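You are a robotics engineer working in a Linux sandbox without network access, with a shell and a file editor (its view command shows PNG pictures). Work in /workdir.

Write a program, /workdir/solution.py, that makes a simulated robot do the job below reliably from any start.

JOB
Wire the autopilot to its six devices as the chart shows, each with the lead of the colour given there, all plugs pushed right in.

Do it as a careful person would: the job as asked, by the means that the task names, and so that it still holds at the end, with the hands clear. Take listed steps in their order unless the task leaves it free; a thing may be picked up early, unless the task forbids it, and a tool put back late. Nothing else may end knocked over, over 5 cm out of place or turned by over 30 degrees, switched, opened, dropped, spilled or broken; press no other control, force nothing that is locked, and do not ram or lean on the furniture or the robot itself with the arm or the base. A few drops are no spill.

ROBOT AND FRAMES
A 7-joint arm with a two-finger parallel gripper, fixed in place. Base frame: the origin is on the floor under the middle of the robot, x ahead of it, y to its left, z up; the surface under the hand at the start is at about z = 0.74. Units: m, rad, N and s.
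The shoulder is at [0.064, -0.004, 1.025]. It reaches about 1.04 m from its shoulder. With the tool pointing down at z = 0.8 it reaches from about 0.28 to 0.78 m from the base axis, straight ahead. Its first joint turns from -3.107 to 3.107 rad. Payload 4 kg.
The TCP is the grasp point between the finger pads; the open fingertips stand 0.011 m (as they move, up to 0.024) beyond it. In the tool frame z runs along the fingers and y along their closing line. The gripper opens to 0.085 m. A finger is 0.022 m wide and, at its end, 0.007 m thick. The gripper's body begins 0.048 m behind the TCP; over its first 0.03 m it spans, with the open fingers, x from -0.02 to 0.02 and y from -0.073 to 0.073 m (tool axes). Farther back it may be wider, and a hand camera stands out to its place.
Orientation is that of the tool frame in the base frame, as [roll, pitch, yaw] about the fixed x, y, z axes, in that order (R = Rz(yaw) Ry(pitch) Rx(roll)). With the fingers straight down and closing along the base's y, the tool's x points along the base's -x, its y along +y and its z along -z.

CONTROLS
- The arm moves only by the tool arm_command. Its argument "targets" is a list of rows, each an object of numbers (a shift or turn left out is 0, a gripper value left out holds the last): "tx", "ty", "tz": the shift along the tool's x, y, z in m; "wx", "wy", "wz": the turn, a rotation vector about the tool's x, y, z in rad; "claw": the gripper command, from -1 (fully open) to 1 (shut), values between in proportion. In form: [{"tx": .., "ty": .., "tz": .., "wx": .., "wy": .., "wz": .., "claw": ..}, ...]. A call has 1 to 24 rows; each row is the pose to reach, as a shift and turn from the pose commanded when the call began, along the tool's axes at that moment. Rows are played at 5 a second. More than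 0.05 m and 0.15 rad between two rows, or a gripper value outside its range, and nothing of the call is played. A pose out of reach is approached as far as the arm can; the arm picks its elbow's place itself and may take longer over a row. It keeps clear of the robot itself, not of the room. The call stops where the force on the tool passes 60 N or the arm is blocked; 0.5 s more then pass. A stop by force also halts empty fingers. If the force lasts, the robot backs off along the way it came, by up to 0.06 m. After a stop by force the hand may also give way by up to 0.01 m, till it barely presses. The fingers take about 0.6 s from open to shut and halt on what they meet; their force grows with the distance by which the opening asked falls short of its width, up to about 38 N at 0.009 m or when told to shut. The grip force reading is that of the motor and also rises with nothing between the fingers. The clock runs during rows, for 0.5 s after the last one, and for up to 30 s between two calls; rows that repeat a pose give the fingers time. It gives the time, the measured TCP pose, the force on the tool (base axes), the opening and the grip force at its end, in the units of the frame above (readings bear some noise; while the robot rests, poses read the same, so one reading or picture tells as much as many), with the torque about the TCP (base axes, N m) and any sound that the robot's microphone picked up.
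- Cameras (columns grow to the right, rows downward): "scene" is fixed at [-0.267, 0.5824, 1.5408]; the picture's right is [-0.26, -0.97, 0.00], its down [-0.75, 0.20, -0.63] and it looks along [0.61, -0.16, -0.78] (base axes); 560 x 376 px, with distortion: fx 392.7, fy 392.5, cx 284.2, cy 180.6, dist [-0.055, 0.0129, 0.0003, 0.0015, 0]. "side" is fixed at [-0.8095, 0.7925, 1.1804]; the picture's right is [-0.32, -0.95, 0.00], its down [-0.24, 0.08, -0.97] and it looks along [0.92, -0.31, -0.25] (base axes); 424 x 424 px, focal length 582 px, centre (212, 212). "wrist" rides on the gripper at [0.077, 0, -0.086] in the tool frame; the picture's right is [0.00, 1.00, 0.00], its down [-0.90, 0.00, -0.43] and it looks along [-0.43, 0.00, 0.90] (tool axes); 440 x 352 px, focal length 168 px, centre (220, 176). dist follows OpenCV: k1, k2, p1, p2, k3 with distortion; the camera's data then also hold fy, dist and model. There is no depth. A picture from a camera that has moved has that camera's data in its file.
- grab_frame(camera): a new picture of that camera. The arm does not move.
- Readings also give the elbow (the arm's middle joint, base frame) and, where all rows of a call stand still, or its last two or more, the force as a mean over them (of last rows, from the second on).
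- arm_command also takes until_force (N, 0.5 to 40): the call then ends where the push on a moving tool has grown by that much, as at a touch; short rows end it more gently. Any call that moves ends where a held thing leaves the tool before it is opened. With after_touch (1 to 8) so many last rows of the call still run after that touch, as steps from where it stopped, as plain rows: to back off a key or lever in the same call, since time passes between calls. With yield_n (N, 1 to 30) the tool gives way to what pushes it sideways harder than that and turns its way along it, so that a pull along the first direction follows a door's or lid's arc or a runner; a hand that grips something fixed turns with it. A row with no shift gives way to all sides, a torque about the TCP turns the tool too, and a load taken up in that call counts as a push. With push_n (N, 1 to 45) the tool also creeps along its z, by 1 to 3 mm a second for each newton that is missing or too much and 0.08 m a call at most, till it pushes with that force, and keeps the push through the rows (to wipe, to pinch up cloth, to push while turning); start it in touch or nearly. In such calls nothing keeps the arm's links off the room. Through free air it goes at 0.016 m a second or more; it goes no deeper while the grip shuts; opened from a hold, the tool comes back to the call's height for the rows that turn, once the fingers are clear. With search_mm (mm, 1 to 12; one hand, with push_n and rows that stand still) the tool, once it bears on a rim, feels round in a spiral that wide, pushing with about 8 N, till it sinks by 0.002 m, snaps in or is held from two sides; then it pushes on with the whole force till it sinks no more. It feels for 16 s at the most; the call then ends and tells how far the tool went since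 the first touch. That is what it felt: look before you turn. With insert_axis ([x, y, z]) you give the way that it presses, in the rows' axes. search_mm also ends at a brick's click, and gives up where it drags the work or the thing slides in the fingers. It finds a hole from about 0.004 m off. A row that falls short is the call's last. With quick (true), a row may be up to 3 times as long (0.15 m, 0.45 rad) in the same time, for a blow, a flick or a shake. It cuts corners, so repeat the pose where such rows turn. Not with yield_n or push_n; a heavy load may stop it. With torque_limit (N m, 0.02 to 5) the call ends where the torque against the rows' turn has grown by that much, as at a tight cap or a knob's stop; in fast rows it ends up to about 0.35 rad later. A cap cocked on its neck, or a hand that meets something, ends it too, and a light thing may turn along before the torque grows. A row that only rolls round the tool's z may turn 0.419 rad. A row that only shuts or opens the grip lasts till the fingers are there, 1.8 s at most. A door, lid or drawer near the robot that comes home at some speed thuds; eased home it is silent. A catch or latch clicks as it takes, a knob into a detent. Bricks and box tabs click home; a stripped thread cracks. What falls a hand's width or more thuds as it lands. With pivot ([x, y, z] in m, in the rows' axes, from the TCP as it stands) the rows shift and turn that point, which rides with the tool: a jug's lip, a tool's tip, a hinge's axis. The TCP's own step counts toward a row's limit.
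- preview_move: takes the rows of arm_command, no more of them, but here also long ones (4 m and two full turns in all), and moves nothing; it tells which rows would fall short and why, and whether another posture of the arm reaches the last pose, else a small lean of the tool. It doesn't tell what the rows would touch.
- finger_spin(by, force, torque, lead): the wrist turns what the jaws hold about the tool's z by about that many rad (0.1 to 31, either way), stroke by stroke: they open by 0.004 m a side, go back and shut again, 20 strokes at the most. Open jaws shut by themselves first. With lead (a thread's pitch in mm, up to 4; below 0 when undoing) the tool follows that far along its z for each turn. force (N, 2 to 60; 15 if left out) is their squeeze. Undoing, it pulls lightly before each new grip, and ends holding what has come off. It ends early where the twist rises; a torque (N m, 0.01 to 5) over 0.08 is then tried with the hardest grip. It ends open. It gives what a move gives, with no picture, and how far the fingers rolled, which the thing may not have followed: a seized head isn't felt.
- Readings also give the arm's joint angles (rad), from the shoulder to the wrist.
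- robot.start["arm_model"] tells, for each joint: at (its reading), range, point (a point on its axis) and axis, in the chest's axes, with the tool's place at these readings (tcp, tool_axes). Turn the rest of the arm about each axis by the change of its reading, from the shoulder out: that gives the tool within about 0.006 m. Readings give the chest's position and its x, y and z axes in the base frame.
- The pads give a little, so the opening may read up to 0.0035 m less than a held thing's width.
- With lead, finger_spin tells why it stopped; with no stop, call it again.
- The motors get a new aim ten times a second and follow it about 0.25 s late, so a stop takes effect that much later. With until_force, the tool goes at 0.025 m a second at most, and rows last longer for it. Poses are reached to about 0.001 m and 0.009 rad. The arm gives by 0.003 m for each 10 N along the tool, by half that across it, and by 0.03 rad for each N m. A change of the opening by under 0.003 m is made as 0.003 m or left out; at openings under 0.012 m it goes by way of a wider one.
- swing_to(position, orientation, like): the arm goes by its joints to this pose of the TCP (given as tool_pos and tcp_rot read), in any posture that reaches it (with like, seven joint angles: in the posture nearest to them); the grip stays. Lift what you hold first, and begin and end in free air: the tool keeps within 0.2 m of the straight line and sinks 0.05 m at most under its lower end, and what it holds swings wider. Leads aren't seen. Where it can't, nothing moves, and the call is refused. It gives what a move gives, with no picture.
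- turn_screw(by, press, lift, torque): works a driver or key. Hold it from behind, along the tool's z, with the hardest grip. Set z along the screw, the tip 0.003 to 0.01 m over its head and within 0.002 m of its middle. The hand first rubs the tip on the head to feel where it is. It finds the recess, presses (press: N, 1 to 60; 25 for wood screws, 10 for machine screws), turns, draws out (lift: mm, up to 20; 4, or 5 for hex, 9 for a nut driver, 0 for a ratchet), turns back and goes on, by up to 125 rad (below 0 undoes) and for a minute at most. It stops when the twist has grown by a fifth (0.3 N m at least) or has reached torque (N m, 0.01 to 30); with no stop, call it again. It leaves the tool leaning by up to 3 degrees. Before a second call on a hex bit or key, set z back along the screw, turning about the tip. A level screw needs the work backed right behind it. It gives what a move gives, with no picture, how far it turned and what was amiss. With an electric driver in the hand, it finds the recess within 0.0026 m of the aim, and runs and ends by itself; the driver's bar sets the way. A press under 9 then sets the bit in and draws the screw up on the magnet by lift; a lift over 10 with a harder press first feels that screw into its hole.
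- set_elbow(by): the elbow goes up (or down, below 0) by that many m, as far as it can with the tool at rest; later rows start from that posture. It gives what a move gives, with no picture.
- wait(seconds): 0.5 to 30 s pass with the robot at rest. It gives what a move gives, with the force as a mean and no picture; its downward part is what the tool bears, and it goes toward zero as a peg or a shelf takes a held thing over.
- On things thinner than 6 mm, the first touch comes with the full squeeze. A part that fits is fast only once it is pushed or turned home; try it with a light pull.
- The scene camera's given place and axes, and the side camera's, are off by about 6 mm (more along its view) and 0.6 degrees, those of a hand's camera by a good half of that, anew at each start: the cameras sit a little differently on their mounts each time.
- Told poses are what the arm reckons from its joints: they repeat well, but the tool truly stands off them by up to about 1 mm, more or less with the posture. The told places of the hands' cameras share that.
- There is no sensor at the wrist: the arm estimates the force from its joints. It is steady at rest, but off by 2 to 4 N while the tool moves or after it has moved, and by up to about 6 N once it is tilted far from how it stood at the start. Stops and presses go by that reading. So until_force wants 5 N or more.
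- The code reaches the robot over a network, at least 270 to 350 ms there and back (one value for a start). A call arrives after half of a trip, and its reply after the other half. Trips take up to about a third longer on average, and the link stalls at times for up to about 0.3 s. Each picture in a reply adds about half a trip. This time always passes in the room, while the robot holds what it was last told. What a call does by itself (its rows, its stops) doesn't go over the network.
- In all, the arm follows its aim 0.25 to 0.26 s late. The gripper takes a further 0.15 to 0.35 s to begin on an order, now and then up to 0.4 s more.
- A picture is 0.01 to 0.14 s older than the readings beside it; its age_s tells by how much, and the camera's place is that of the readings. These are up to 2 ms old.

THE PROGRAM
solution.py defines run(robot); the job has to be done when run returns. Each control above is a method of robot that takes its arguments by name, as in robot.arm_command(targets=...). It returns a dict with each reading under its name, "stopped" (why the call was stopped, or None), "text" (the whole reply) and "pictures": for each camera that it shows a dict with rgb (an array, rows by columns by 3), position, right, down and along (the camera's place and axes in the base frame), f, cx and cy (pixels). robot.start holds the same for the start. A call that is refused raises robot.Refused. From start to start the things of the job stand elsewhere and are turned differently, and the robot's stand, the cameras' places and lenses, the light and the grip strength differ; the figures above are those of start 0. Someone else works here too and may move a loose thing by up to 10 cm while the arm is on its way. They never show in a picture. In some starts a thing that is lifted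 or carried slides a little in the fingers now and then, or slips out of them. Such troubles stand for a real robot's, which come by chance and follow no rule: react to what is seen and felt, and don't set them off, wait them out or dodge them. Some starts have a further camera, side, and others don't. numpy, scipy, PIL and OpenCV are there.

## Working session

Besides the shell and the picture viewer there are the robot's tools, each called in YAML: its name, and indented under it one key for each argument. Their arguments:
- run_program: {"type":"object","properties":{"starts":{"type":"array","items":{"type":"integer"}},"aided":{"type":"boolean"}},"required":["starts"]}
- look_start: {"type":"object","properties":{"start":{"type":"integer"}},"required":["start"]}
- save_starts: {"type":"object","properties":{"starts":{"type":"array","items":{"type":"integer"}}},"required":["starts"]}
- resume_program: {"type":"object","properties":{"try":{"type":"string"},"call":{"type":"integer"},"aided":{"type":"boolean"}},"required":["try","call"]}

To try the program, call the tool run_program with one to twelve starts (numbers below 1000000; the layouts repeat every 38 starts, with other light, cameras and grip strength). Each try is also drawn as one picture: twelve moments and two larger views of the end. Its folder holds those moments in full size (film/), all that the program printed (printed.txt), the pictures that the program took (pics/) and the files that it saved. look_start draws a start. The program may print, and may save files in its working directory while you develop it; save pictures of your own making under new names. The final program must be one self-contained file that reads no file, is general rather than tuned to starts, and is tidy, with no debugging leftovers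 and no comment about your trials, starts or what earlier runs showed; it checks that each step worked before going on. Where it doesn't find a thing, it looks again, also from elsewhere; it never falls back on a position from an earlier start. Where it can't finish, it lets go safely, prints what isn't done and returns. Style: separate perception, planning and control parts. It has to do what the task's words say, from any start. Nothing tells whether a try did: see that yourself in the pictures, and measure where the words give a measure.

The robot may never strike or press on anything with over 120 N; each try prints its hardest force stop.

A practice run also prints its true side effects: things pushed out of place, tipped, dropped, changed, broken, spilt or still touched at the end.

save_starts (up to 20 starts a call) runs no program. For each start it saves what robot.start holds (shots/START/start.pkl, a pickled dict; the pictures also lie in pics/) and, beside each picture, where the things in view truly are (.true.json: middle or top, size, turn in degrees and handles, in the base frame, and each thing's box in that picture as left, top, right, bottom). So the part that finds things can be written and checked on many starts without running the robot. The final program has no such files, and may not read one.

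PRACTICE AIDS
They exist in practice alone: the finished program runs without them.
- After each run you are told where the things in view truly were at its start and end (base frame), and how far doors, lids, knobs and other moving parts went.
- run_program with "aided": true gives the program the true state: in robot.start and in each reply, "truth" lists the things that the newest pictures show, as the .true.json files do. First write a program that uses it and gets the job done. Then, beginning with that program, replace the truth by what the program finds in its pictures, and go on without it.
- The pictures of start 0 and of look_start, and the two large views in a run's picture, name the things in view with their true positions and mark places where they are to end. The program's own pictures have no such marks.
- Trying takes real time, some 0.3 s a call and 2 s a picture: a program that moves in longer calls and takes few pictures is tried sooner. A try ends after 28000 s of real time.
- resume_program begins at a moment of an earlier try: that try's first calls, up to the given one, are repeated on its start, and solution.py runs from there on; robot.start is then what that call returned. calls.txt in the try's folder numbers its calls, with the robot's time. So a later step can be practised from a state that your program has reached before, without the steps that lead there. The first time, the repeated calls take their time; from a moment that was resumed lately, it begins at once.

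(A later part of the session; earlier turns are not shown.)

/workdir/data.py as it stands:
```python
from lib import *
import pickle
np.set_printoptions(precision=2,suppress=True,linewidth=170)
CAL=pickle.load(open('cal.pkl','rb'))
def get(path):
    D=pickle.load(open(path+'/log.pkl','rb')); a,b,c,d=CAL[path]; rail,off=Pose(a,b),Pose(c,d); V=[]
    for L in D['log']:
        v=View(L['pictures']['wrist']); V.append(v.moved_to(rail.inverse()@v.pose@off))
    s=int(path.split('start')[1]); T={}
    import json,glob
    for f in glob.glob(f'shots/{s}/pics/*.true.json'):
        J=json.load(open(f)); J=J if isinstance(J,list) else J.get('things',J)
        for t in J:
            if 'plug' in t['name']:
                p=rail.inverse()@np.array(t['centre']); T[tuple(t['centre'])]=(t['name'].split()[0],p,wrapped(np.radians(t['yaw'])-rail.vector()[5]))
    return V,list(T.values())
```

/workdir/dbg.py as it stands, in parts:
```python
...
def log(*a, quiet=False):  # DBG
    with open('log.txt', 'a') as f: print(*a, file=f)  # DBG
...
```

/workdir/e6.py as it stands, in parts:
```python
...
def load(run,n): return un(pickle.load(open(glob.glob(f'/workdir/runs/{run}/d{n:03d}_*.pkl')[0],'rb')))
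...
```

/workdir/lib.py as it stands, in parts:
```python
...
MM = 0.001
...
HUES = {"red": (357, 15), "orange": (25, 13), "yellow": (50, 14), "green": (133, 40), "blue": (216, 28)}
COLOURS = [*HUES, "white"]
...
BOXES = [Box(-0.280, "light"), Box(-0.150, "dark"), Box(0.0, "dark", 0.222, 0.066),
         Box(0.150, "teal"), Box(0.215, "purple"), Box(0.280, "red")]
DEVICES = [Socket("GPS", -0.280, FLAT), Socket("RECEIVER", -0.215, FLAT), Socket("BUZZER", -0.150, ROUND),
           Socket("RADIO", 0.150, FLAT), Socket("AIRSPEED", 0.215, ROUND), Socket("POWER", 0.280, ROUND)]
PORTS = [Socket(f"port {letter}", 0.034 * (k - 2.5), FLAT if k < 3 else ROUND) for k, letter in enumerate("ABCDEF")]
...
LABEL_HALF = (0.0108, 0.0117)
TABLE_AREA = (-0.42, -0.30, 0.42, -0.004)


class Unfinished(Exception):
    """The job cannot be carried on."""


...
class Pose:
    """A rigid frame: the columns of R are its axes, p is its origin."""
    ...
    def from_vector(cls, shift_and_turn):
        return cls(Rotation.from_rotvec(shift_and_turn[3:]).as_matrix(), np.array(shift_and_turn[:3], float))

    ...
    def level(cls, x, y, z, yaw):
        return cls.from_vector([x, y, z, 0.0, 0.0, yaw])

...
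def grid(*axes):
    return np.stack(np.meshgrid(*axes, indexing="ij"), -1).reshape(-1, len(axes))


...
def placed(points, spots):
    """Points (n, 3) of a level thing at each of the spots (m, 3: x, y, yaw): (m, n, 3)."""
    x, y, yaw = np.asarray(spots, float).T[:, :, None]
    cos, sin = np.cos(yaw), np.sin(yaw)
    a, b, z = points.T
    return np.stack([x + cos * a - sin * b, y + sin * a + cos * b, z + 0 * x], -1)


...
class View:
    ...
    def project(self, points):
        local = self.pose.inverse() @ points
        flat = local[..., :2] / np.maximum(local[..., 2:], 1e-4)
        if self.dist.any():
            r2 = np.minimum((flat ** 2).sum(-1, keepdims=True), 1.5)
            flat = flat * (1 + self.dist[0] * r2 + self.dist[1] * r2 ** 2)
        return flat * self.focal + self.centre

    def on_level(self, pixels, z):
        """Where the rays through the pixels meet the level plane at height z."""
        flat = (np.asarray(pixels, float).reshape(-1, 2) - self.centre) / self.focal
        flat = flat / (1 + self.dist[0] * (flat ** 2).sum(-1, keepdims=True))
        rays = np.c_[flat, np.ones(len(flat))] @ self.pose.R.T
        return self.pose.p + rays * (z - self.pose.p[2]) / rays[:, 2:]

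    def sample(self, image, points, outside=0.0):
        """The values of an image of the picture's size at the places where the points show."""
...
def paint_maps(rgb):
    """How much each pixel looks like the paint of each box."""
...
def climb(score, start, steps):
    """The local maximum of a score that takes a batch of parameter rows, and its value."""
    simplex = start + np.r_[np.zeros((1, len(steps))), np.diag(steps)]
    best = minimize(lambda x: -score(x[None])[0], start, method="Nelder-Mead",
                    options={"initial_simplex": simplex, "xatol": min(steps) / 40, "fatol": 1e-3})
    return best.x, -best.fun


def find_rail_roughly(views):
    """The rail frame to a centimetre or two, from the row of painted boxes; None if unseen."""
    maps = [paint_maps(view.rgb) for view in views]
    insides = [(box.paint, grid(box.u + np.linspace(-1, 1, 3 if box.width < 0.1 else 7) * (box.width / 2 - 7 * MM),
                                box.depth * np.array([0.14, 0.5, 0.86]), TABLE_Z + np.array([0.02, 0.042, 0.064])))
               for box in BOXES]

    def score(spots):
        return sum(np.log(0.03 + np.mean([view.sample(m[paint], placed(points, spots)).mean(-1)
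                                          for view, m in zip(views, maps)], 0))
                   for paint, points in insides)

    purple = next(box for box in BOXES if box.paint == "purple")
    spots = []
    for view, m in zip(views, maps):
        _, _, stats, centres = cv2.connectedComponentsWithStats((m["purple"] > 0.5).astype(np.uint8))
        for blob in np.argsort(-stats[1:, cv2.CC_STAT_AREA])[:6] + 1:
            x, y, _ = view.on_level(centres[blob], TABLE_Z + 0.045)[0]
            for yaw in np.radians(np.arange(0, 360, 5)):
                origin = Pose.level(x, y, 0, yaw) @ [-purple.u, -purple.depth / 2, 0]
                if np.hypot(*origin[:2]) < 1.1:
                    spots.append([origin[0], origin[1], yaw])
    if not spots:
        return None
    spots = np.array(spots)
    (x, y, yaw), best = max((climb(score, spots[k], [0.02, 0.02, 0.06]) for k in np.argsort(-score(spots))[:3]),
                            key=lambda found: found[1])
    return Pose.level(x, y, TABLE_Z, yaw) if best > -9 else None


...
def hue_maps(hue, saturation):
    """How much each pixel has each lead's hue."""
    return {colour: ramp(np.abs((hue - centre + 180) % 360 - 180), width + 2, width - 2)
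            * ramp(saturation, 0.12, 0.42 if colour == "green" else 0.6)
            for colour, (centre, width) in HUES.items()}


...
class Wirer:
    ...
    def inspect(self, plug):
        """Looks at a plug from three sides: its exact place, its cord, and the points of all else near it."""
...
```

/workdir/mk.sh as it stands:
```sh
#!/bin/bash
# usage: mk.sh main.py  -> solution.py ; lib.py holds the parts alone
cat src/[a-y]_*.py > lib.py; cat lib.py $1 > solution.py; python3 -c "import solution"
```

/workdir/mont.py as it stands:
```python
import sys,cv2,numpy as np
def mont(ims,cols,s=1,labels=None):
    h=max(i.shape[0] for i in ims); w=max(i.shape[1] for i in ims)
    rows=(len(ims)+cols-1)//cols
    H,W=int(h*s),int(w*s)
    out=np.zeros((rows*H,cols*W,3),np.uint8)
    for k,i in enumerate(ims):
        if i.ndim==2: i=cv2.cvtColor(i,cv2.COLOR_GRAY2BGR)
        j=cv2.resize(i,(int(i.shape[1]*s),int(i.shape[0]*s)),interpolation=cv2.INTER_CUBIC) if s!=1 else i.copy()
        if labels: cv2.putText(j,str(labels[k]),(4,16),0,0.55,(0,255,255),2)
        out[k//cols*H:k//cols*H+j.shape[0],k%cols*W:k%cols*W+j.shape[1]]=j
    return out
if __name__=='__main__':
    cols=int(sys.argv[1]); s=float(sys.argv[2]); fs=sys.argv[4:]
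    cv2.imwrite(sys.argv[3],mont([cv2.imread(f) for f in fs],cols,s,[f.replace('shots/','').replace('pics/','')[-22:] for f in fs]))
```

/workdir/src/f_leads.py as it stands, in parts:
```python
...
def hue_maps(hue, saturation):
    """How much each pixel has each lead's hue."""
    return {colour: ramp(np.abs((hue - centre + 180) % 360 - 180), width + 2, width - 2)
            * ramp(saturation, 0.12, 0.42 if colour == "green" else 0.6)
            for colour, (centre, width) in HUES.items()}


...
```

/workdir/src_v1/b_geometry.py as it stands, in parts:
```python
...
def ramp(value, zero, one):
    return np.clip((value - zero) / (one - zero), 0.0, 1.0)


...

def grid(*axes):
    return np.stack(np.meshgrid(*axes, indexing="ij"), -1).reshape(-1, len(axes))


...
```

View /workdir/v/a.png

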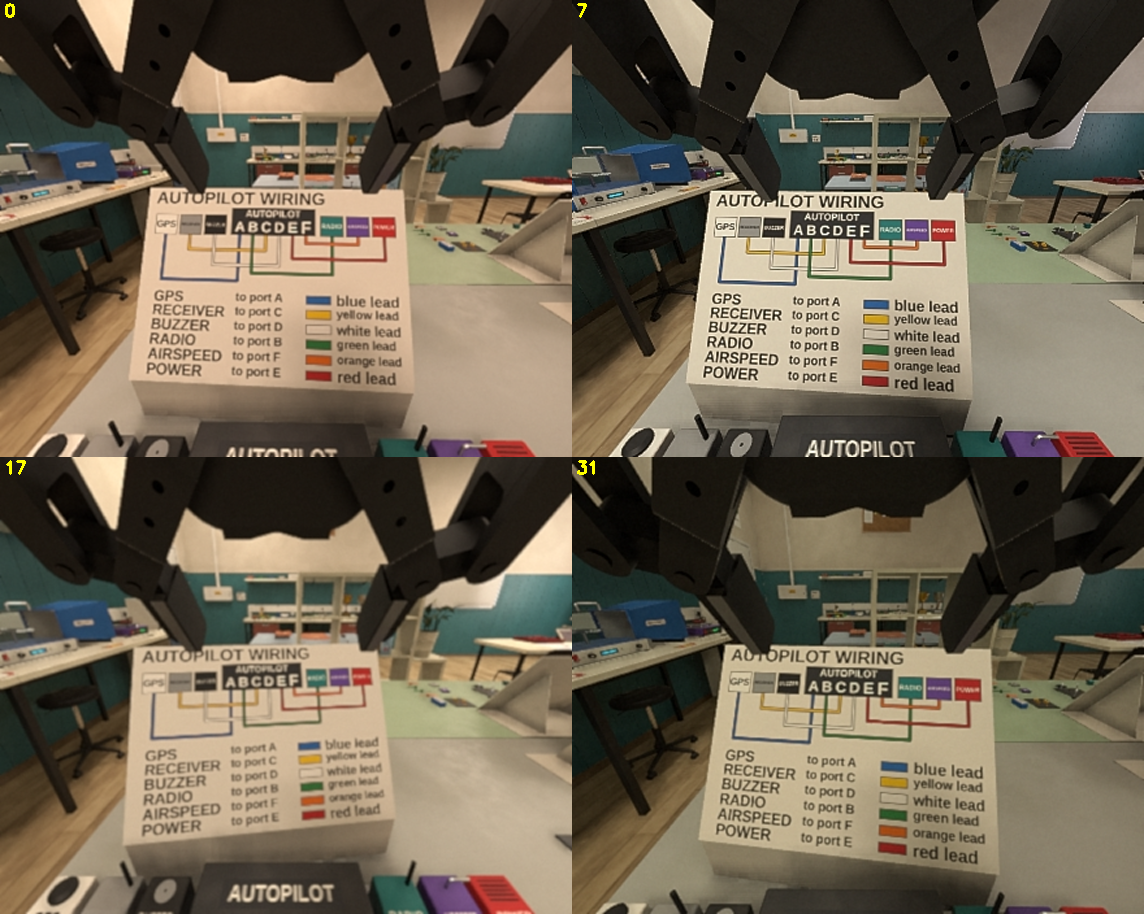

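```bash
cd /workdir; cat > t31.py <<'E'
from data import *
import json,glob
from mont import mont
ims=[]
for s in (7,31):
    V,T=get(f'runs/010_start{s}'); v=V[0]
    a,b,c,d=CAL[f'runs/010_start{s}']; rail=Pose(a,b)
    for f in glob.glob(f'shots/{s}/pics/*.true.json'):
        J=json.load(open(f)); J=J if isinstance(J,list) else J.get('things',J)
        print([t for t in J if 'chart' in t['name'] or 'easel' in t['name']], [t['name'] for t in J if 'plug' not in t['name'] and 'lead' not in t['name']]); break
# triangulate from hand-picked pixels of start 7 (upright montage coords)
V,T=get('runs/010_start7'); v=V[0]
def px(x,y): return [439-((x-572+.5)/1.3-.5),351-((y+.5)/1.3-.5)]
for z in (0.09,): print(v.on_level([px(688,382),px(971,391)],z))
for z in (0.33,0.35): print(v.on_level([px(712,191),px(963,196)],z))
E
python3 t31.py
```

```text
[] []
[] []
[[-0.26  0.1   0.09]
 [ 0.16  0.09  0.09]]
[[-0.32  0.34  0.33]
 [ 0.2   0.3   0.33]]
[[-0.25  0.25  0.35]
 [ 0.16  0.21  0.35]]
```

```bash
cd /workdir; cat > t31.py <<'E'
from data import *
V,T=get('runs/010_start7'); v=V[0]
def px(x,y): return [439-((x-572+.5)/1.3-.5),351-((y+.5)/1.3-.5)]
P=np.array([px(688,382),px(971,391),px(712,191),px(963,196)])
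def F(x): return Pose.level(x[0],x[1],x[2],x[3])@Pose.from_vector([0,0,0,x[4],0,0])
def res(x): return (v.project(F(x)@np.array([[-.21,0,0],[.21,0,0],[-.21,x[5],0],[.21,x[5],0]]))-P).ravel()
r=least_squares(res,[-.05,.1,.09,0,1.08,.297]); print(np.round(r.x,3).tolist(),r.fun)
fr=F(r.x); xs=np.arange(-.22,.22,.0004); ys=np.arange(.31,.13,-.0004)
im=v.sample(v.rgb,fr@grid(xs,ys,[0])).reshape(len(xs),len(ys),3).transpose(1,0,2)
im=np.ascontiguousarray(np.uint8(im[...,::-1]*255))
for x in np.arange(-.2,.21,.02):
    c=int((x+.22)/.0004); cv2.line(im,(c,0),(c,12),(0,0,255),1); cv2.putText(im,f'{x*1e3:.0f}',(c-12,24),0,.35,(255,0,0),1)
for y in np.arange(.14,.3,.02):
    c=int((.31-y)/.0004); cv2.line(im,(0,c),(12,c),(0,0,255),1); cv2.putText(im,f'{y*1e3:.0f}',(14,c+3),0,.35,(255,0,0),1)
cv2.imwrite('v/a.png',im)
E
python3 t31.py
```

```text
[-0.048, 0.097, 0.091, -0.029, 1.054, 0.294] [-0.59  0.65 -0.84 -0.64  0.65 -1.16  0.98  1.14]
```

View /workdir/v/a.png

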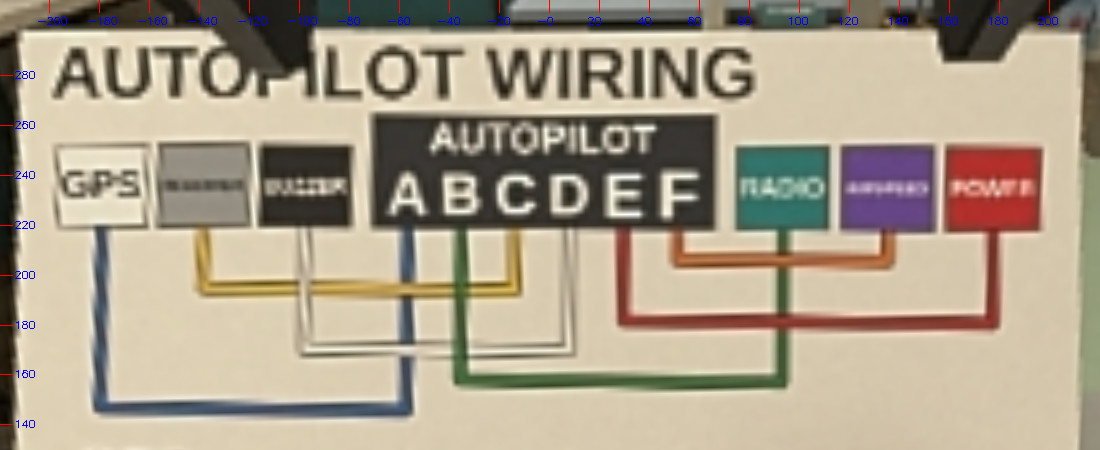

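```bash
cd /workdir; cat > src/e_chart.py <<'E'


# ---------------------------------------------------------------- perception: the chart

def on_chart(points, spots):
    """Where points (u, height) of the drawn rail are, for each of the spots (u, v, yaw, scale) of the drawing."""
    leaning = points @ np.array([[1, 0, 0], [0, np.sin(CHART_LEAN), np.cos(CHART_LEAN)]])
    return placed(leaning, spots[:, :3] * [0, 0, 1]) * spots[:, 3, None, None] \
        + np.c_[spots[:, :2], np.full(len(spots), DRAWING_Z)][:, None]


def find_drawing(view):
    """The spot of the row of boxes that the chart shows; None if unseen."""
    maps = paint_maps(view.rgb)

    def outline(box, margin):
        a, run = box.width / 2 + 3 * MM + margin, np.array([-0.6, 0, 0.6])
        return np.r_[grid(box.u + run * a, [-margin]), grid(box.u + np.array([-a, a]), 0.026 * (1 + run))]

    def score(spots):
        return sum(side * view.sample(maps[box.paint], on_chart(outline(box, -side * 4 * MM), spots)).mean(-1)
                   for box in BOXES[1:] for side in (1, -1))

    _, _, stats, centres = cv2.connectedComponentsWithStats((maps["purple"] > 0.5).astype(np.uint8))
    blobs = view.on_level(centres[np.argsort(-stats[1:, cv2.CC_STAT_AREA])[:6] + 1], DRAWING_Z + 0.015)
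    shapes = grid([0], [0], np.linspace(-0.4, 0.4, 21), np.linspace(0.5, 0.8, 16))
    purple = on_chart(np.array([[PURPLE_BOX.u, 0.026]]), shapes)[:, 0]
    spots = np.concatenate([shapes + (blob - purple)[:, :2] @ np.eye(2, 4) for blob in blobs] or [shapes])
    spot, best = max((climb(score, spots[k], [0.004, 0.01, 0.04, 0.02]) for k in np.argsort(-score(spots))[:4]),
                     key=lambda found: found[1])
    return spot if best > 1.2 else None


def read_wiring(view):
    """For each colour the two sockets, from left to right, that its line joins on the chart; None if unclear."""
    spot = find_drawing(view)
    if spot is None:
        return None

    def colours_at(us, heights):
        return view.sample(view.rgb, on_chart(grid(us, heights), spot[None])[0])

    paper = np.median(colours_at(np.linspace(-0.3, 0.3, 60), np.linspace(-0.1, -0.01, 10)), 0)
    ends = {colour: [] for colour in COLOURS}
    for sockets in (DEVICES, PORTS):
        match = []
        for socket in sockets:
            rgb = colours_at(socket.u + np.linspace(-5, 5, 7) * MM, np.linspace(-18, -8, 4) * MM) / paper
            hue, saturation, _ = cv2.split(cv2.cvtColor(rgb[None].astype(np.float32), cv2.COLOR_RGB2HSV))
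            shares = [m.reshape(7, 4).mean(1).max() for m in hue_maps(hue, saturation).values()]
            match.append([*shares, 0.4 - max(shares)])
        match = np.array(match)
        rows, kinds = linear_sum_assignment(match, maximize=True)
        if match[rows, kinds].min() < 0.15:
            return None
        for row, kind in zip(rows, kinds):
            ends[COLOURS[kind]].append(sockets[row])
    if any(device.plug_width != port.plug_width for device, port in ends.values()):
        return None
    return {colour: sorted(sockets, key=lambda socket: socket.u) for colour, sockets in ends.items()}
E
python3 - <<'E'
import re
p='/workdir/src/a_head.py'; t=open(p).read()
t=t.replace('''DEVICES = [''','''PURPLE_BOX = BOXES[4]
DEVICES = [''').replace('''TABLE_AREA =''','''TABLE_AREA =''').replace('''

class Unfinished''','''
# The chart on its easel behind the rail: its lean, and about how high its drawing of the rail is.
CHART_LEAN = 0.5
DRAWING_Z = 0.28


class Unfinished''')
open(p,'w').write(t)
p='/workdir/src/c_coarse.py'; t=open(p).read()
t=t.replace('''    purple = next(box for box in BOXES if box.paint == "purple")\n''','').replace('[-purple.u, -purple.depth / 2, 0]','[-PURPLE_BOX.u, -PURPLE_BOX.depth / 2, 0]')
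open(p,'w').write(t)
E
./mk.sh dbg.py; cat > t32.py <<'E'
from data import *
import lib, time
lsa=lib.linear_sum_assignment
def spy(m,maximize):
    r,k=lsa(m,maximize=True); o=m.copy(); o[r,k]=-1; out.append((m[r,k],o.max())); return r,k
lib.linear_sum_assignment=spy
cl=lib.climb
def spy2(*a):
    r=cl(*a); bs.append(r[1]); return r
lib.climb=spy2
for s in (0,1,4,6,7,12,17,22,24,31,36):
    V,T=get(f'runs/010_start{s}'); v=V[0]; out=[]; bs=[]; t=time.time()
    w=read_wiring(v); print(s,find_drawing(v),round(max(bs),2),w and ''.join(f'{c[0]}{a.name[-2:]}{b.name[-2:]} ' for c,(a,b) in w.items()),[(round(a.min(),2),round(b,2)) for a,b in out],round(time.time()-t,1))
bs=[]; print([find_drawing(v) for v in V[1:6]],max(bs))
E
python3 t32.py
```

```text
0 [-0.02  0.23 -0.05  0.64] 2.09 None [(np.float32(0.03), np.float32(0.37))] 1.1
1 [ 0.09  0.2  -0.02  0.64] 2.17 None [(np.float32(0.07), np.float32(0.21))] 1.7
4 [-0.01  0.22  0.06  0.64] 1.68 None [(np.float32(0.0), np.float32(0.28))] 1.1
6 [ 0.01  0.24 -0.21  0.64] 2.04 None [(np.float32(0.0), np.float32(0.4))] 1.2
7 [-0.05  0.21 -0.05  0.64] 2.45 None [(np.float32(0.15), np.float32(0.35))] 1.0
12 [0.04 0.22 0.11 0.64] 2.26 r EER o FED yER C g BIO bPS A wER D  [(np.float32(0.33), np.float32(0.23)), (np.float32(0.4), np.float32(0.08))] 1.2
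17 [-0.03  0.22  0.1   0.64] 1.71 None [(np.float32(0.01), np.float32(0.38))] 1.1
22 [-0.05  0.23  0.04  0.64] 2.04 None [(np.float32(0.07), np.float32(0.2))] 1.3
24 [0.06 0.22 0.02 0.65] 2.22 None [(np.float32(0.1), np.float32(0.26))] 1.6
31 [-0.01  0.22 -0.09  0.64] 2.23 None [(np.float32(0.05), np.float32(0.35))] 1.4
36 [0.05 0.22 0.08 0.64] 2.22 None [(np.float32(0.14), np.float32(0.26))] 1.1
[None, None, None, None, None] 0.0
```

```bash
cd /workdir; cat > t33.py <<'E'
from data import *
ims=[]
for s in (0,4,6,7,17,31):
    V,T=get(f'runs/010_start{s}'); view=V[0]; spot=find_drawing(view)
    def colours_at(us, heights): return view.sample(view.rgb, on_chart(grid(us, heights), spot[None])[0])
    paper = np.median(colours_at(np.linspace(-0.3, 0.3, 60), np.linspace(-0.1, -0.01, 10)), 0); row=[]
    for socket in DEVICES+PORTS:
        rgb = (colours_at(socket.u + np.linspace(-5, 5, 7) * MM, np.linspace(-18, -8, 4) * MM) / paper).reshape(7,4,3).mean(1)
        h,sa,v=cv2.split(cv2.cvtColor(rgb[None].astype(np.float32), cv2.COLOR_RGB2HSV)); k=sa[0].argmax(); row.append(f'{h[0,k]:.0f}/{sa[0,k]:.2f}/{k}')
    print(s,paper,*row)
    us=np.arange(-.33,.33,.0007); hs=np.arange(.06,-.06,-.0007)
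    ims.append(np.uint8(np.clip(colours_at(us,hs)/paper*.8,0,1).reshape(len(us),len(hs),3).transpose(1,0,2)[...,::-1]*255))
cv2.imwrite('v/a.png',np.concatenate(ims[:4]))
E
python3 t33.py
```

```text
0 [0.89 0.76 0.63] 239/0.13/1 40/0.30/2 217/0.02/6 45/0.34/4 19/0.50/4 8/0.41/4 227/0.25/3 99/0.26/3 45/0.40/3 213/0.02/2 11/0.30/4 20/0.47/4
4 [0.99 0.92 0.79] 224/0.18/0 43/0.33/0 19/0.02/0 36/0.18/4 10/0.24/3 8/0.24/4 220/0.24/2 108/0.18/2 42/0.32/2 22/0.02/1 11/0.21/2 20/0.37/3
6 [0.9  0.85 0.71] 224/0.08/0 38/0.23/0 260/0.01/0 48/0.26/3 18/0.42/4 7/0.48/4 226/0.13/0 96/0.12/1 41/0.28/1 192/0.01/6 10/0.28/2 17/0.37/2
7 [0.85 0.8  0.69] 221/0.34/2 46/0.49/3 228/0.05/2 46/0.41/2 23/0.65/2 7/0.58/3 218/0.43/2 104/0.32/3 43/0.51/3 29/0.04/1 3/0.57/2 21/0.59/3
17 [0.83 0.73 0.61] 228/0.13/1 43/0.35/1 206/0.03/2 46/0.22/4 10/0.23/5 10/0.26/5 226/0.15/2 94/0.16/2 43/0.33/2 212/0.02/4 12/0.19/2 18/0.36/3
31 [0.77 0.71 0.58] 223/0.14/1 44/0.39/1 51/0.03/3 59/0.35/3 21/0.51/3 9/0.51/4 221/0.28/1 99/0.29/1 45/0.41/1 89/0.01/3 11/0.49/1 22/0.52/2
```

View /workdir/v/a.png

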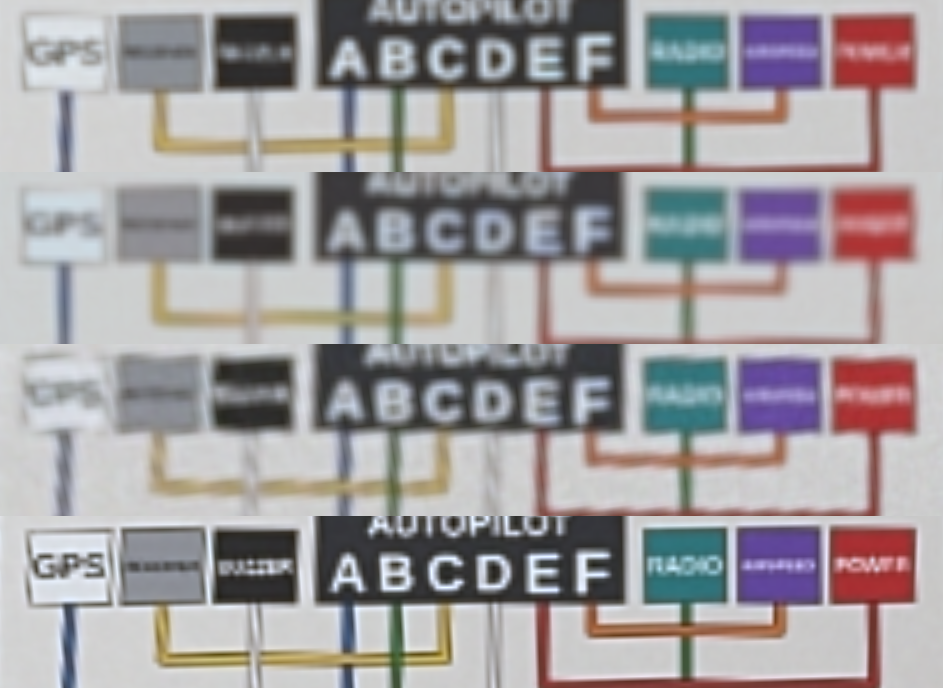

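```bash
cd /workdir; python3 - <<'E'
p='/workdir/src/e_chart.py'; t=open(p).read()
a=t.index('    paper = np.median'); b=t.index('        for row, kind in zip')
t=t[:a]+'''    def likeness(socket):
        rgb = colours_at(socket.u + np.linspace(-6, 6, 9) * MM, np.linspace(-12, -6, 4) * MM).reshape(1, 9, 4, 3).mean(2)
        hsv = cv2.cvtColor((rgb / paper).astype(np.float32), cv2.COLOR_RGB2HSV)[0]
        hue, saturation, _ = hsv[hsv[:, 1].argmax()]
        coloured = ramp(saturation, 0.04, 0.16)
        return [coloured / (1 + (hue_distance(hue, centre) / width) ** 2) for centre, width in HUES.values()] + [1 - coloured]

    paper = np.median(colours_at(np.linspace(-0.3, 0.3, 60), np.linspace(-0.1, -0.01, 10)), 0)
    ends = {colour: [] for colour in COLOURS}
    for sockets in (DEVICES, PORTS):
        match = np.array([likeness(socket) for socket in sockets])
        rows, kinds = linear_sum_assignment(match, maximize=True)
        if match[rows, kinds].min() < 0.25:
            return None
'''+t[b:]
open(p,'w').write(t)
p='/workdir/src/b_geometry.py'; t=open(p).read()
t=t.replace('''def grid(''','''def hue_distance(hue, other):
    return np.abs((hue - other + 180) % 360 - 180)


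def grid(''')
open(p,'w').write(t)
p='/workdir/src/c_coarse.py'; t=open(p).read()
t=t.replace('np.abs((hue - centre + 180) % 360 - 180)','hue_distance(hue, centre)'); open(p,'w').write(t)
p='/workdir/src/f_leads.py'; t=open(p).read()
t=t.replace('np.abs((hue - centre + 180) % 360 - 180)','hue_distance(hue, centre)'); open(p,'w').write(t)
E
./mk.sh dbg.py; python3 t32.py | sed 's/np.float..//g'
```

```text
0 [-0.02  0.23 -0.05  0.64] 2.09 r EER o FED yER C g BIO bPS A wER D  [((0.46), (0.41)), ((0.53), (0.46))] 1.1
1 [ 0.09  0.2  -0.02  0.64] 2.17 r EER o FED yER C g BIO bPS A wER D  [((0.54), (0.45)), ((0.66), (0.36))] 1.7
4 [-0.01  0.22  0.06  0.64] 1.68 None [((0.21), (0.77))] 1.2
6 [ 0.01  0.24 -0.21  0.64] 2.04 None [((0.23), (0.77))] 1.2
7 [-0.05  0.21 -0.05  0.64] 2.45 r EER o FED yER C g BIO bPS A wER D  [((0.54), (0.33)), ((0.64), (0.34))] 1.0
12 [0.04 0.22 0.11 0.64] 2.26 r EER o FED yER C g BIO bPS A wER D  [((0.29), (0.53)), ((0.47), (0.32))] 1.1
17 [-0.03  0.22  0.1   0.64] 1.71 r EED o FER yER C g BIO bPS A wER D  [((0.39), (0.62)), ((0.5), (0.45))] 1.1
22 [-0.05  0.23  0.04  0.64] 2.04 r EER o FED yER C g BIO bPS A wER D  [((0.53), (0.47)), ((0.57), (0.33))] 1.2
24 [0.06 0.22 0.02 0.65] 2.22 r EER o FED yER C g BIO bPS A wER D  [((0.52), (0.48)), ((0.54), (0.45))] 1.5
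31 [-0.01  0.22 -0.09  0.64] 2.23 r EER o FED yER C g BIO bPS A wER D  [((0.53), (0.43)), ((0.56), (0.44))] 1.3
36 [0.05 0.22 0.08 0.64] 2.22 r EER o FED yER C g BIO bPS A wER D  [((0.57), (0.43)), ((0.53), (0.35))] 1.0
[None, None, None, None, None] 0.0
```

```bash
cd /workdir; python3 - <<'E'
p='/workdir/src/e_chart.py'; t=open(p).read()
a=t.index('def read_wiring')
t=t[:a]+'''def read_wiring(view):
    """For each colour the two sockets, from left to right, that its line joins on the chart; None if unclear."""
    spot = find_drawing(view)
    if spot is None:
        return None
    us, depths = np.arange(-0.3, 0.3, 2 * MM), np.arange(0.006, 0.14, 2 * MM)
    sheet = view.sample(view.rgb, on_chart(grid(us, -depths), spot[None])[0])
    sheet = np.float32(sheet / np.median(sheet, 0)).reshape(len(us), len(depths), 3)
    hue, saturation, _ = cv2.split(cv2.cvtColor(sheet, cv2.COLOR_RGB2HSV))

    def line_match(fit, pair):
        a, b = np.sort(np.searchsorted(us, [socket.u for socket in pair]))
        total = np.cumsum(fit[a] + fit[b]) + fit[a:b].sum(0)
        return (total / (2 * np.arange(1, len(depths) + 1) + b - a))[4:].max()

    wiring = {}
    for colour, (centre, width) in HUES.items():
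        likeness = ramp(saturation, 0.03, 0.16) / (1 + (hue_distance(hue, centre) / width) ** 2)
        fit = np.log(ndimage.maximum_filter(likeness, 5) + 0.03)
        wiring[colour] = max(itertools.product(DEVICES, PORTS), key=lambda pair: line_match(fit, pair))
        if line_match(fit, wiring[colour]) < -1:
            return None
    wiring["white"] = set(DEVICES + PORTS).difference(*wiring.values())
    if any(len(pair) != 2 or len({socket.plug_width for socket in pair}) != 1 for pair in wiring.values()):
        return None
    return {colour: sorted(pair, key=lambda socket: socket.u) for colour, pair in wiring.items()}
'''
open(p,'w').write(t)
E
./mk.sh dbg.py; cat > t32.py <<'E'
from data import *
import lib, time, inspect
src=inspect.getsource(lib.read_wiring).replace("        if line_match(fit, wiring","        out.append(np.sort([line_match(fit,p) for p in itertools.product(DEVICES, PORTS)])[-2:])\n        if line_match(fit, wiring")
exec(src)
for s in (0,1,4,6,7,12,17,22,24,31,36):
    V,T=get(f'runs/010_start{s}'); v=V[0]; out=[]; t=time.time()
    w=read_wiring(v); print(s,w and ''.join(f'{c[0]}{a.name[-2:]}{b.name[-2:]} ' for c,(a,b) in w.items()),*out)
E
python3 t32.py
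```

```text
0 r EER o FED yER C g BIO bPS A wER D  [-0.34 -0.09] [-0.26 -0.13] [-0.36 -0.15] [-0.88 -0.46] [-0.86 -0.22]
1 r EER o FED yER C g BIO bPS A wER D  [-0.32 -0.04] [-0.19 -0.11] [-0.35 -0.04] [-0.74 -0.28] [-0.52 -0.04]
4 None [-0.41 -0.18] [-0.26 -0.17] [-0.4  -0.15] [-0.88 -0.51] [-0.76 -0.12]
6 r EER o FED yER C g BIO bPS A wER D  [-0.29 -0.05] [-0.23 -0.12] [-0.38 -0.16] [-0.82 -0.44] [-1.04 -0.38]
7 r EER o FED yER C g BIO bPS A wER D  [-0.32 -0.04] [-0.08  0.  ] [-0.31 -0.04] [-0.59 -0.14] [-0.62 -0.02]
12 r EER o FED yER C g BIO bPS A wER D  [-0.36 -0.08] [-0.13  0.02] [-0.13 -0.02] [-0.67 -0.24] [-0.5  -0.04]
17 r EER o FED yER C g BIO bPS A wER D  [-0.49 -0.29] [-0.36 -0.32] [-0.39 -0.19] [-1.24 -0.86] [-0.95 -0.35]
22 r EER o FED yER C g BIO bPS A wER D  [-0.31 -0.07] [-0.18 -0.15] [-0.35 -0.15] [-0.85 -0.48] [-0.83 -0.09]
24 r EER o FED yER C g BIO bPS A wER D  [-0.26 -0.03] [-0.18 -0.08] [-0.3  -0.06] [-0.68 -0.25] [-0.63 -0.05]
31 r EER o FED yER C g BIO bPS A wER D  [-0.35 -0.08] [-0.17 -0.04] [-0.3  -0.08] [-0.69 -0.28] [-0.74 -0.05]
36 r EER o FED yER C g BIO bPS A wER D  [-0.35 -0.07] [-0.12 -0.02] [-0.28 -0.03] [-0.7  -0.29] [-0.69 -0.03]
```

```bash
cd /workdir; python3 - <<'E'
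p='/workdir/src/e_chart.py'; t=open(p).read()
a=t.index('    wiring = {}')
t=t[:a]+'''    lines = []
    for colour, (centre, width) in HUES.items():
        likeness = ramp(saturation, 0.03, 0.16) / (1 + (hue_distance(hue, centre) / width) ** 2)
        fit = np.log(ndimage.maximum_filter(likeness, 5) + 0.03)
        lines += [(line_match(fit, pair), colour, set(pair)) for pair in itertools.product(DEVICES, PORTS)]
    wiring, free = {}, set(DEVICES + PORTS)
    for match, colour, pair in sorted(lines, key=lambda line: -line[0]):
        if match > -1 and colour not in wiring and pair <= free:
            wiring[colour], free = pair, free - pair
    wiring["white"] = free
    if len(free) != 2 or any(a.plug_width != b.plug_width for a, b in wiring.values()):
        return None
    return {colour: sorted(pair, key=lambda socket: socket.u) for colour, pair in wiring.items()}
'''
open(p,'w').write(t)
E
./mk.sh dbg.py; cat > t32.py <<'E'
from data import *
for s in (0,1,4,6,7,12,17,22,24,31,36):
    V,T=get(f'runs/010_start{s}'); v=V[0]
    w=read_wiring(v); print(s,w and ''.join(f'{c[0]}{a.name[-2:]}{b.name[-2:]} ' for c,(a,b) in sorted(w.items())))
E
python3 t32.py
```

```text
0 bPS A g BIO o FED r EER wER D yER C 
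1 bPS A g BIO o FED r EER wER D yER C 
4 None
6 bPS A g BIO o FED r EER wER D yER C 
7 bPS A g BIO o FED r EER wER D yER C 
12 bPS A g BIO o FED r EER wER D yER C 
17 bPS A g BIO o FED r EER wER D yER C 
22 bPS A g BIO o FED r EER wER D yER C 
24 bPS A g BIO o FED r EER wER D yER C 
31 bPS A g BIO o FED r EER wER D yER C 
36 bPS A g BIO o FED r EER wER D yER C 
```

```bash
cd /workdir; cat > t34.py <<'E'
from data import *
import lib, inspect
src=inspect.getsource(lib.read_wiring).replace("    wiring, free = {}","    print([(round(float(m),2),c,[s.name[-3:] for s in p]) for m,c,p in sorted(lines,key=lambda l:-l[0])[:11]])\n    wiring, free = {}")
exec(src)
for s in (4,17):
    V,T=get(f'runs/010_start{s}'); read_wiring(V[0])
E
python3 t34.py
```

```text
[(-0.12, 'blue', ['GPS', 't A']), (-0.15, 'yellow', ['VER', 't C']), (-0.17, 'orange', ['t F', 'DIO']), (-0.18, 'red', ['t E', 'WER']), (-0.26, 'orange', ['t F', 'EED']), (-0.4, 'yellow', ['VER', 't B']), (-0.41, 'red', ['t E', 'EED']), (-0.43, 'red', ['t F', 'WER']), (-0.51, 'yellow', ['t C', 'ZER']), (-0.51, 'green', ['DIO', 't B']), (-0.53, 'orange', ['t E', 'EED'])]
[(-0.19, 'yellow', ['VER', 't C']), (-0.29, 'red', ['t E', 'WER']), (-0.32, 'orange', ['t F', 'EED']), (-0.35, 'blue', ['GPS', 't A']), (-0.36, 'orange', ['t F', 'DIO']), (-0.39, 'yellow', ['VER', 't B']), (-0.49, 'red', ['t E', 'EED']), (-0.52, 'red', ['t F', 'WER']), (-0.56, 'orange', ['t E', 'EED']), (-0.57, 'yellow', ['t C', 'ZER']), (-0.59, 'red', ['t F', 'EED'])]
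```

```bash
cd /workdir; python3 - <<'E'
p='/workdir/src/e_chart.py'; t=open(p).read()
t=t.replace('''        total = np.cumsum(fit[a] + fit[b]) + fit[a:b].sum(0)
        return (total / (2 * np.arange(1, len(depths) + 1) + b - a))[4:].max()
''','''        stubs = np.cumsum(fit[a] + fit[b]) / np.arange(1, len(depths) + 1)
        return (stubs / 4 + fit[a:b].mean(0) / 2)[6:].max()
''')
open(p,'w').write(t)
E
./mk.sh dbg.py; python3 t34.py; python3 t32.py | cut -d' ' -f2- | sort | uniq -c
```

```text
[(-0.11, 'blue', ['t A', 'GPS']), (-0.14, 'yellow', ['VER', 't C']), (-0.18, 'orange', ['DIO', 't F']), (-0.19, 'red', ['WER', 't E']), (-0.28, 'orange', ['EED', 't F']), (-0.44, 'red', ['EED', 't E']), (-0.49, 'red', ['t F', 'WER']), (-0.5, 'yellow', ['VER', 't B']), (-0.51, 'green', ['DIO', 't B']), (-0.52, 'red', ['DIO', 't E']), (-0.54, 'orange', ['EED', 't E'])]
[(-0.18, 'yellow', ['VER', 't C']), (-0.3, 'red', ['WER', 't E']), (-0.33, 'blue', ['t A', 'GPS']), (-0.33, 'orange', ['EED', 't F']), (-0.36, 'orange', ['DIO', 't F']), (-0.46, 'yellow', ['VER', 't B']), (-0.53, 'red', ['EED', 't E']), (-0.54, 'orange', ['EED', 't E']), (-0.56, 'red', ['EED', 't F']), (-0.59, 'red', ['t F', 'WER']), (-0.59, 'red', ['DIO', 't E'])]
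      1 None
     10 bPS A g BIO o FED r EER wER D yER C 
```

```bash
cd /workdir; python3 - <<'E'
p='/workdir/src/e_chart.py'; t=open(p).read()
t=t.replace('''    lines = []
''','''    pairs = [{a, b} for a in DEVICES for b in PORTS if a.plug_width == b.plug_width]
    lines = []
''').replace("colour, set(pair)) for pair in itertools.product(DEVICES, PORTS)]","colour, pair) for pair in pairs]").replace("if len(free) != 2 or any(a.plug_width != b.plug_width for a, b in wiring.values()):","if free not in pairs:")
open(p,'w').write(t)
E
./mk.sh dbg.py; python3 t32.py | cut -d' ' -f2- | sort | uniq -c
```

```text
     11 bPS A g BIO o FED r EER wER D yER C 
```

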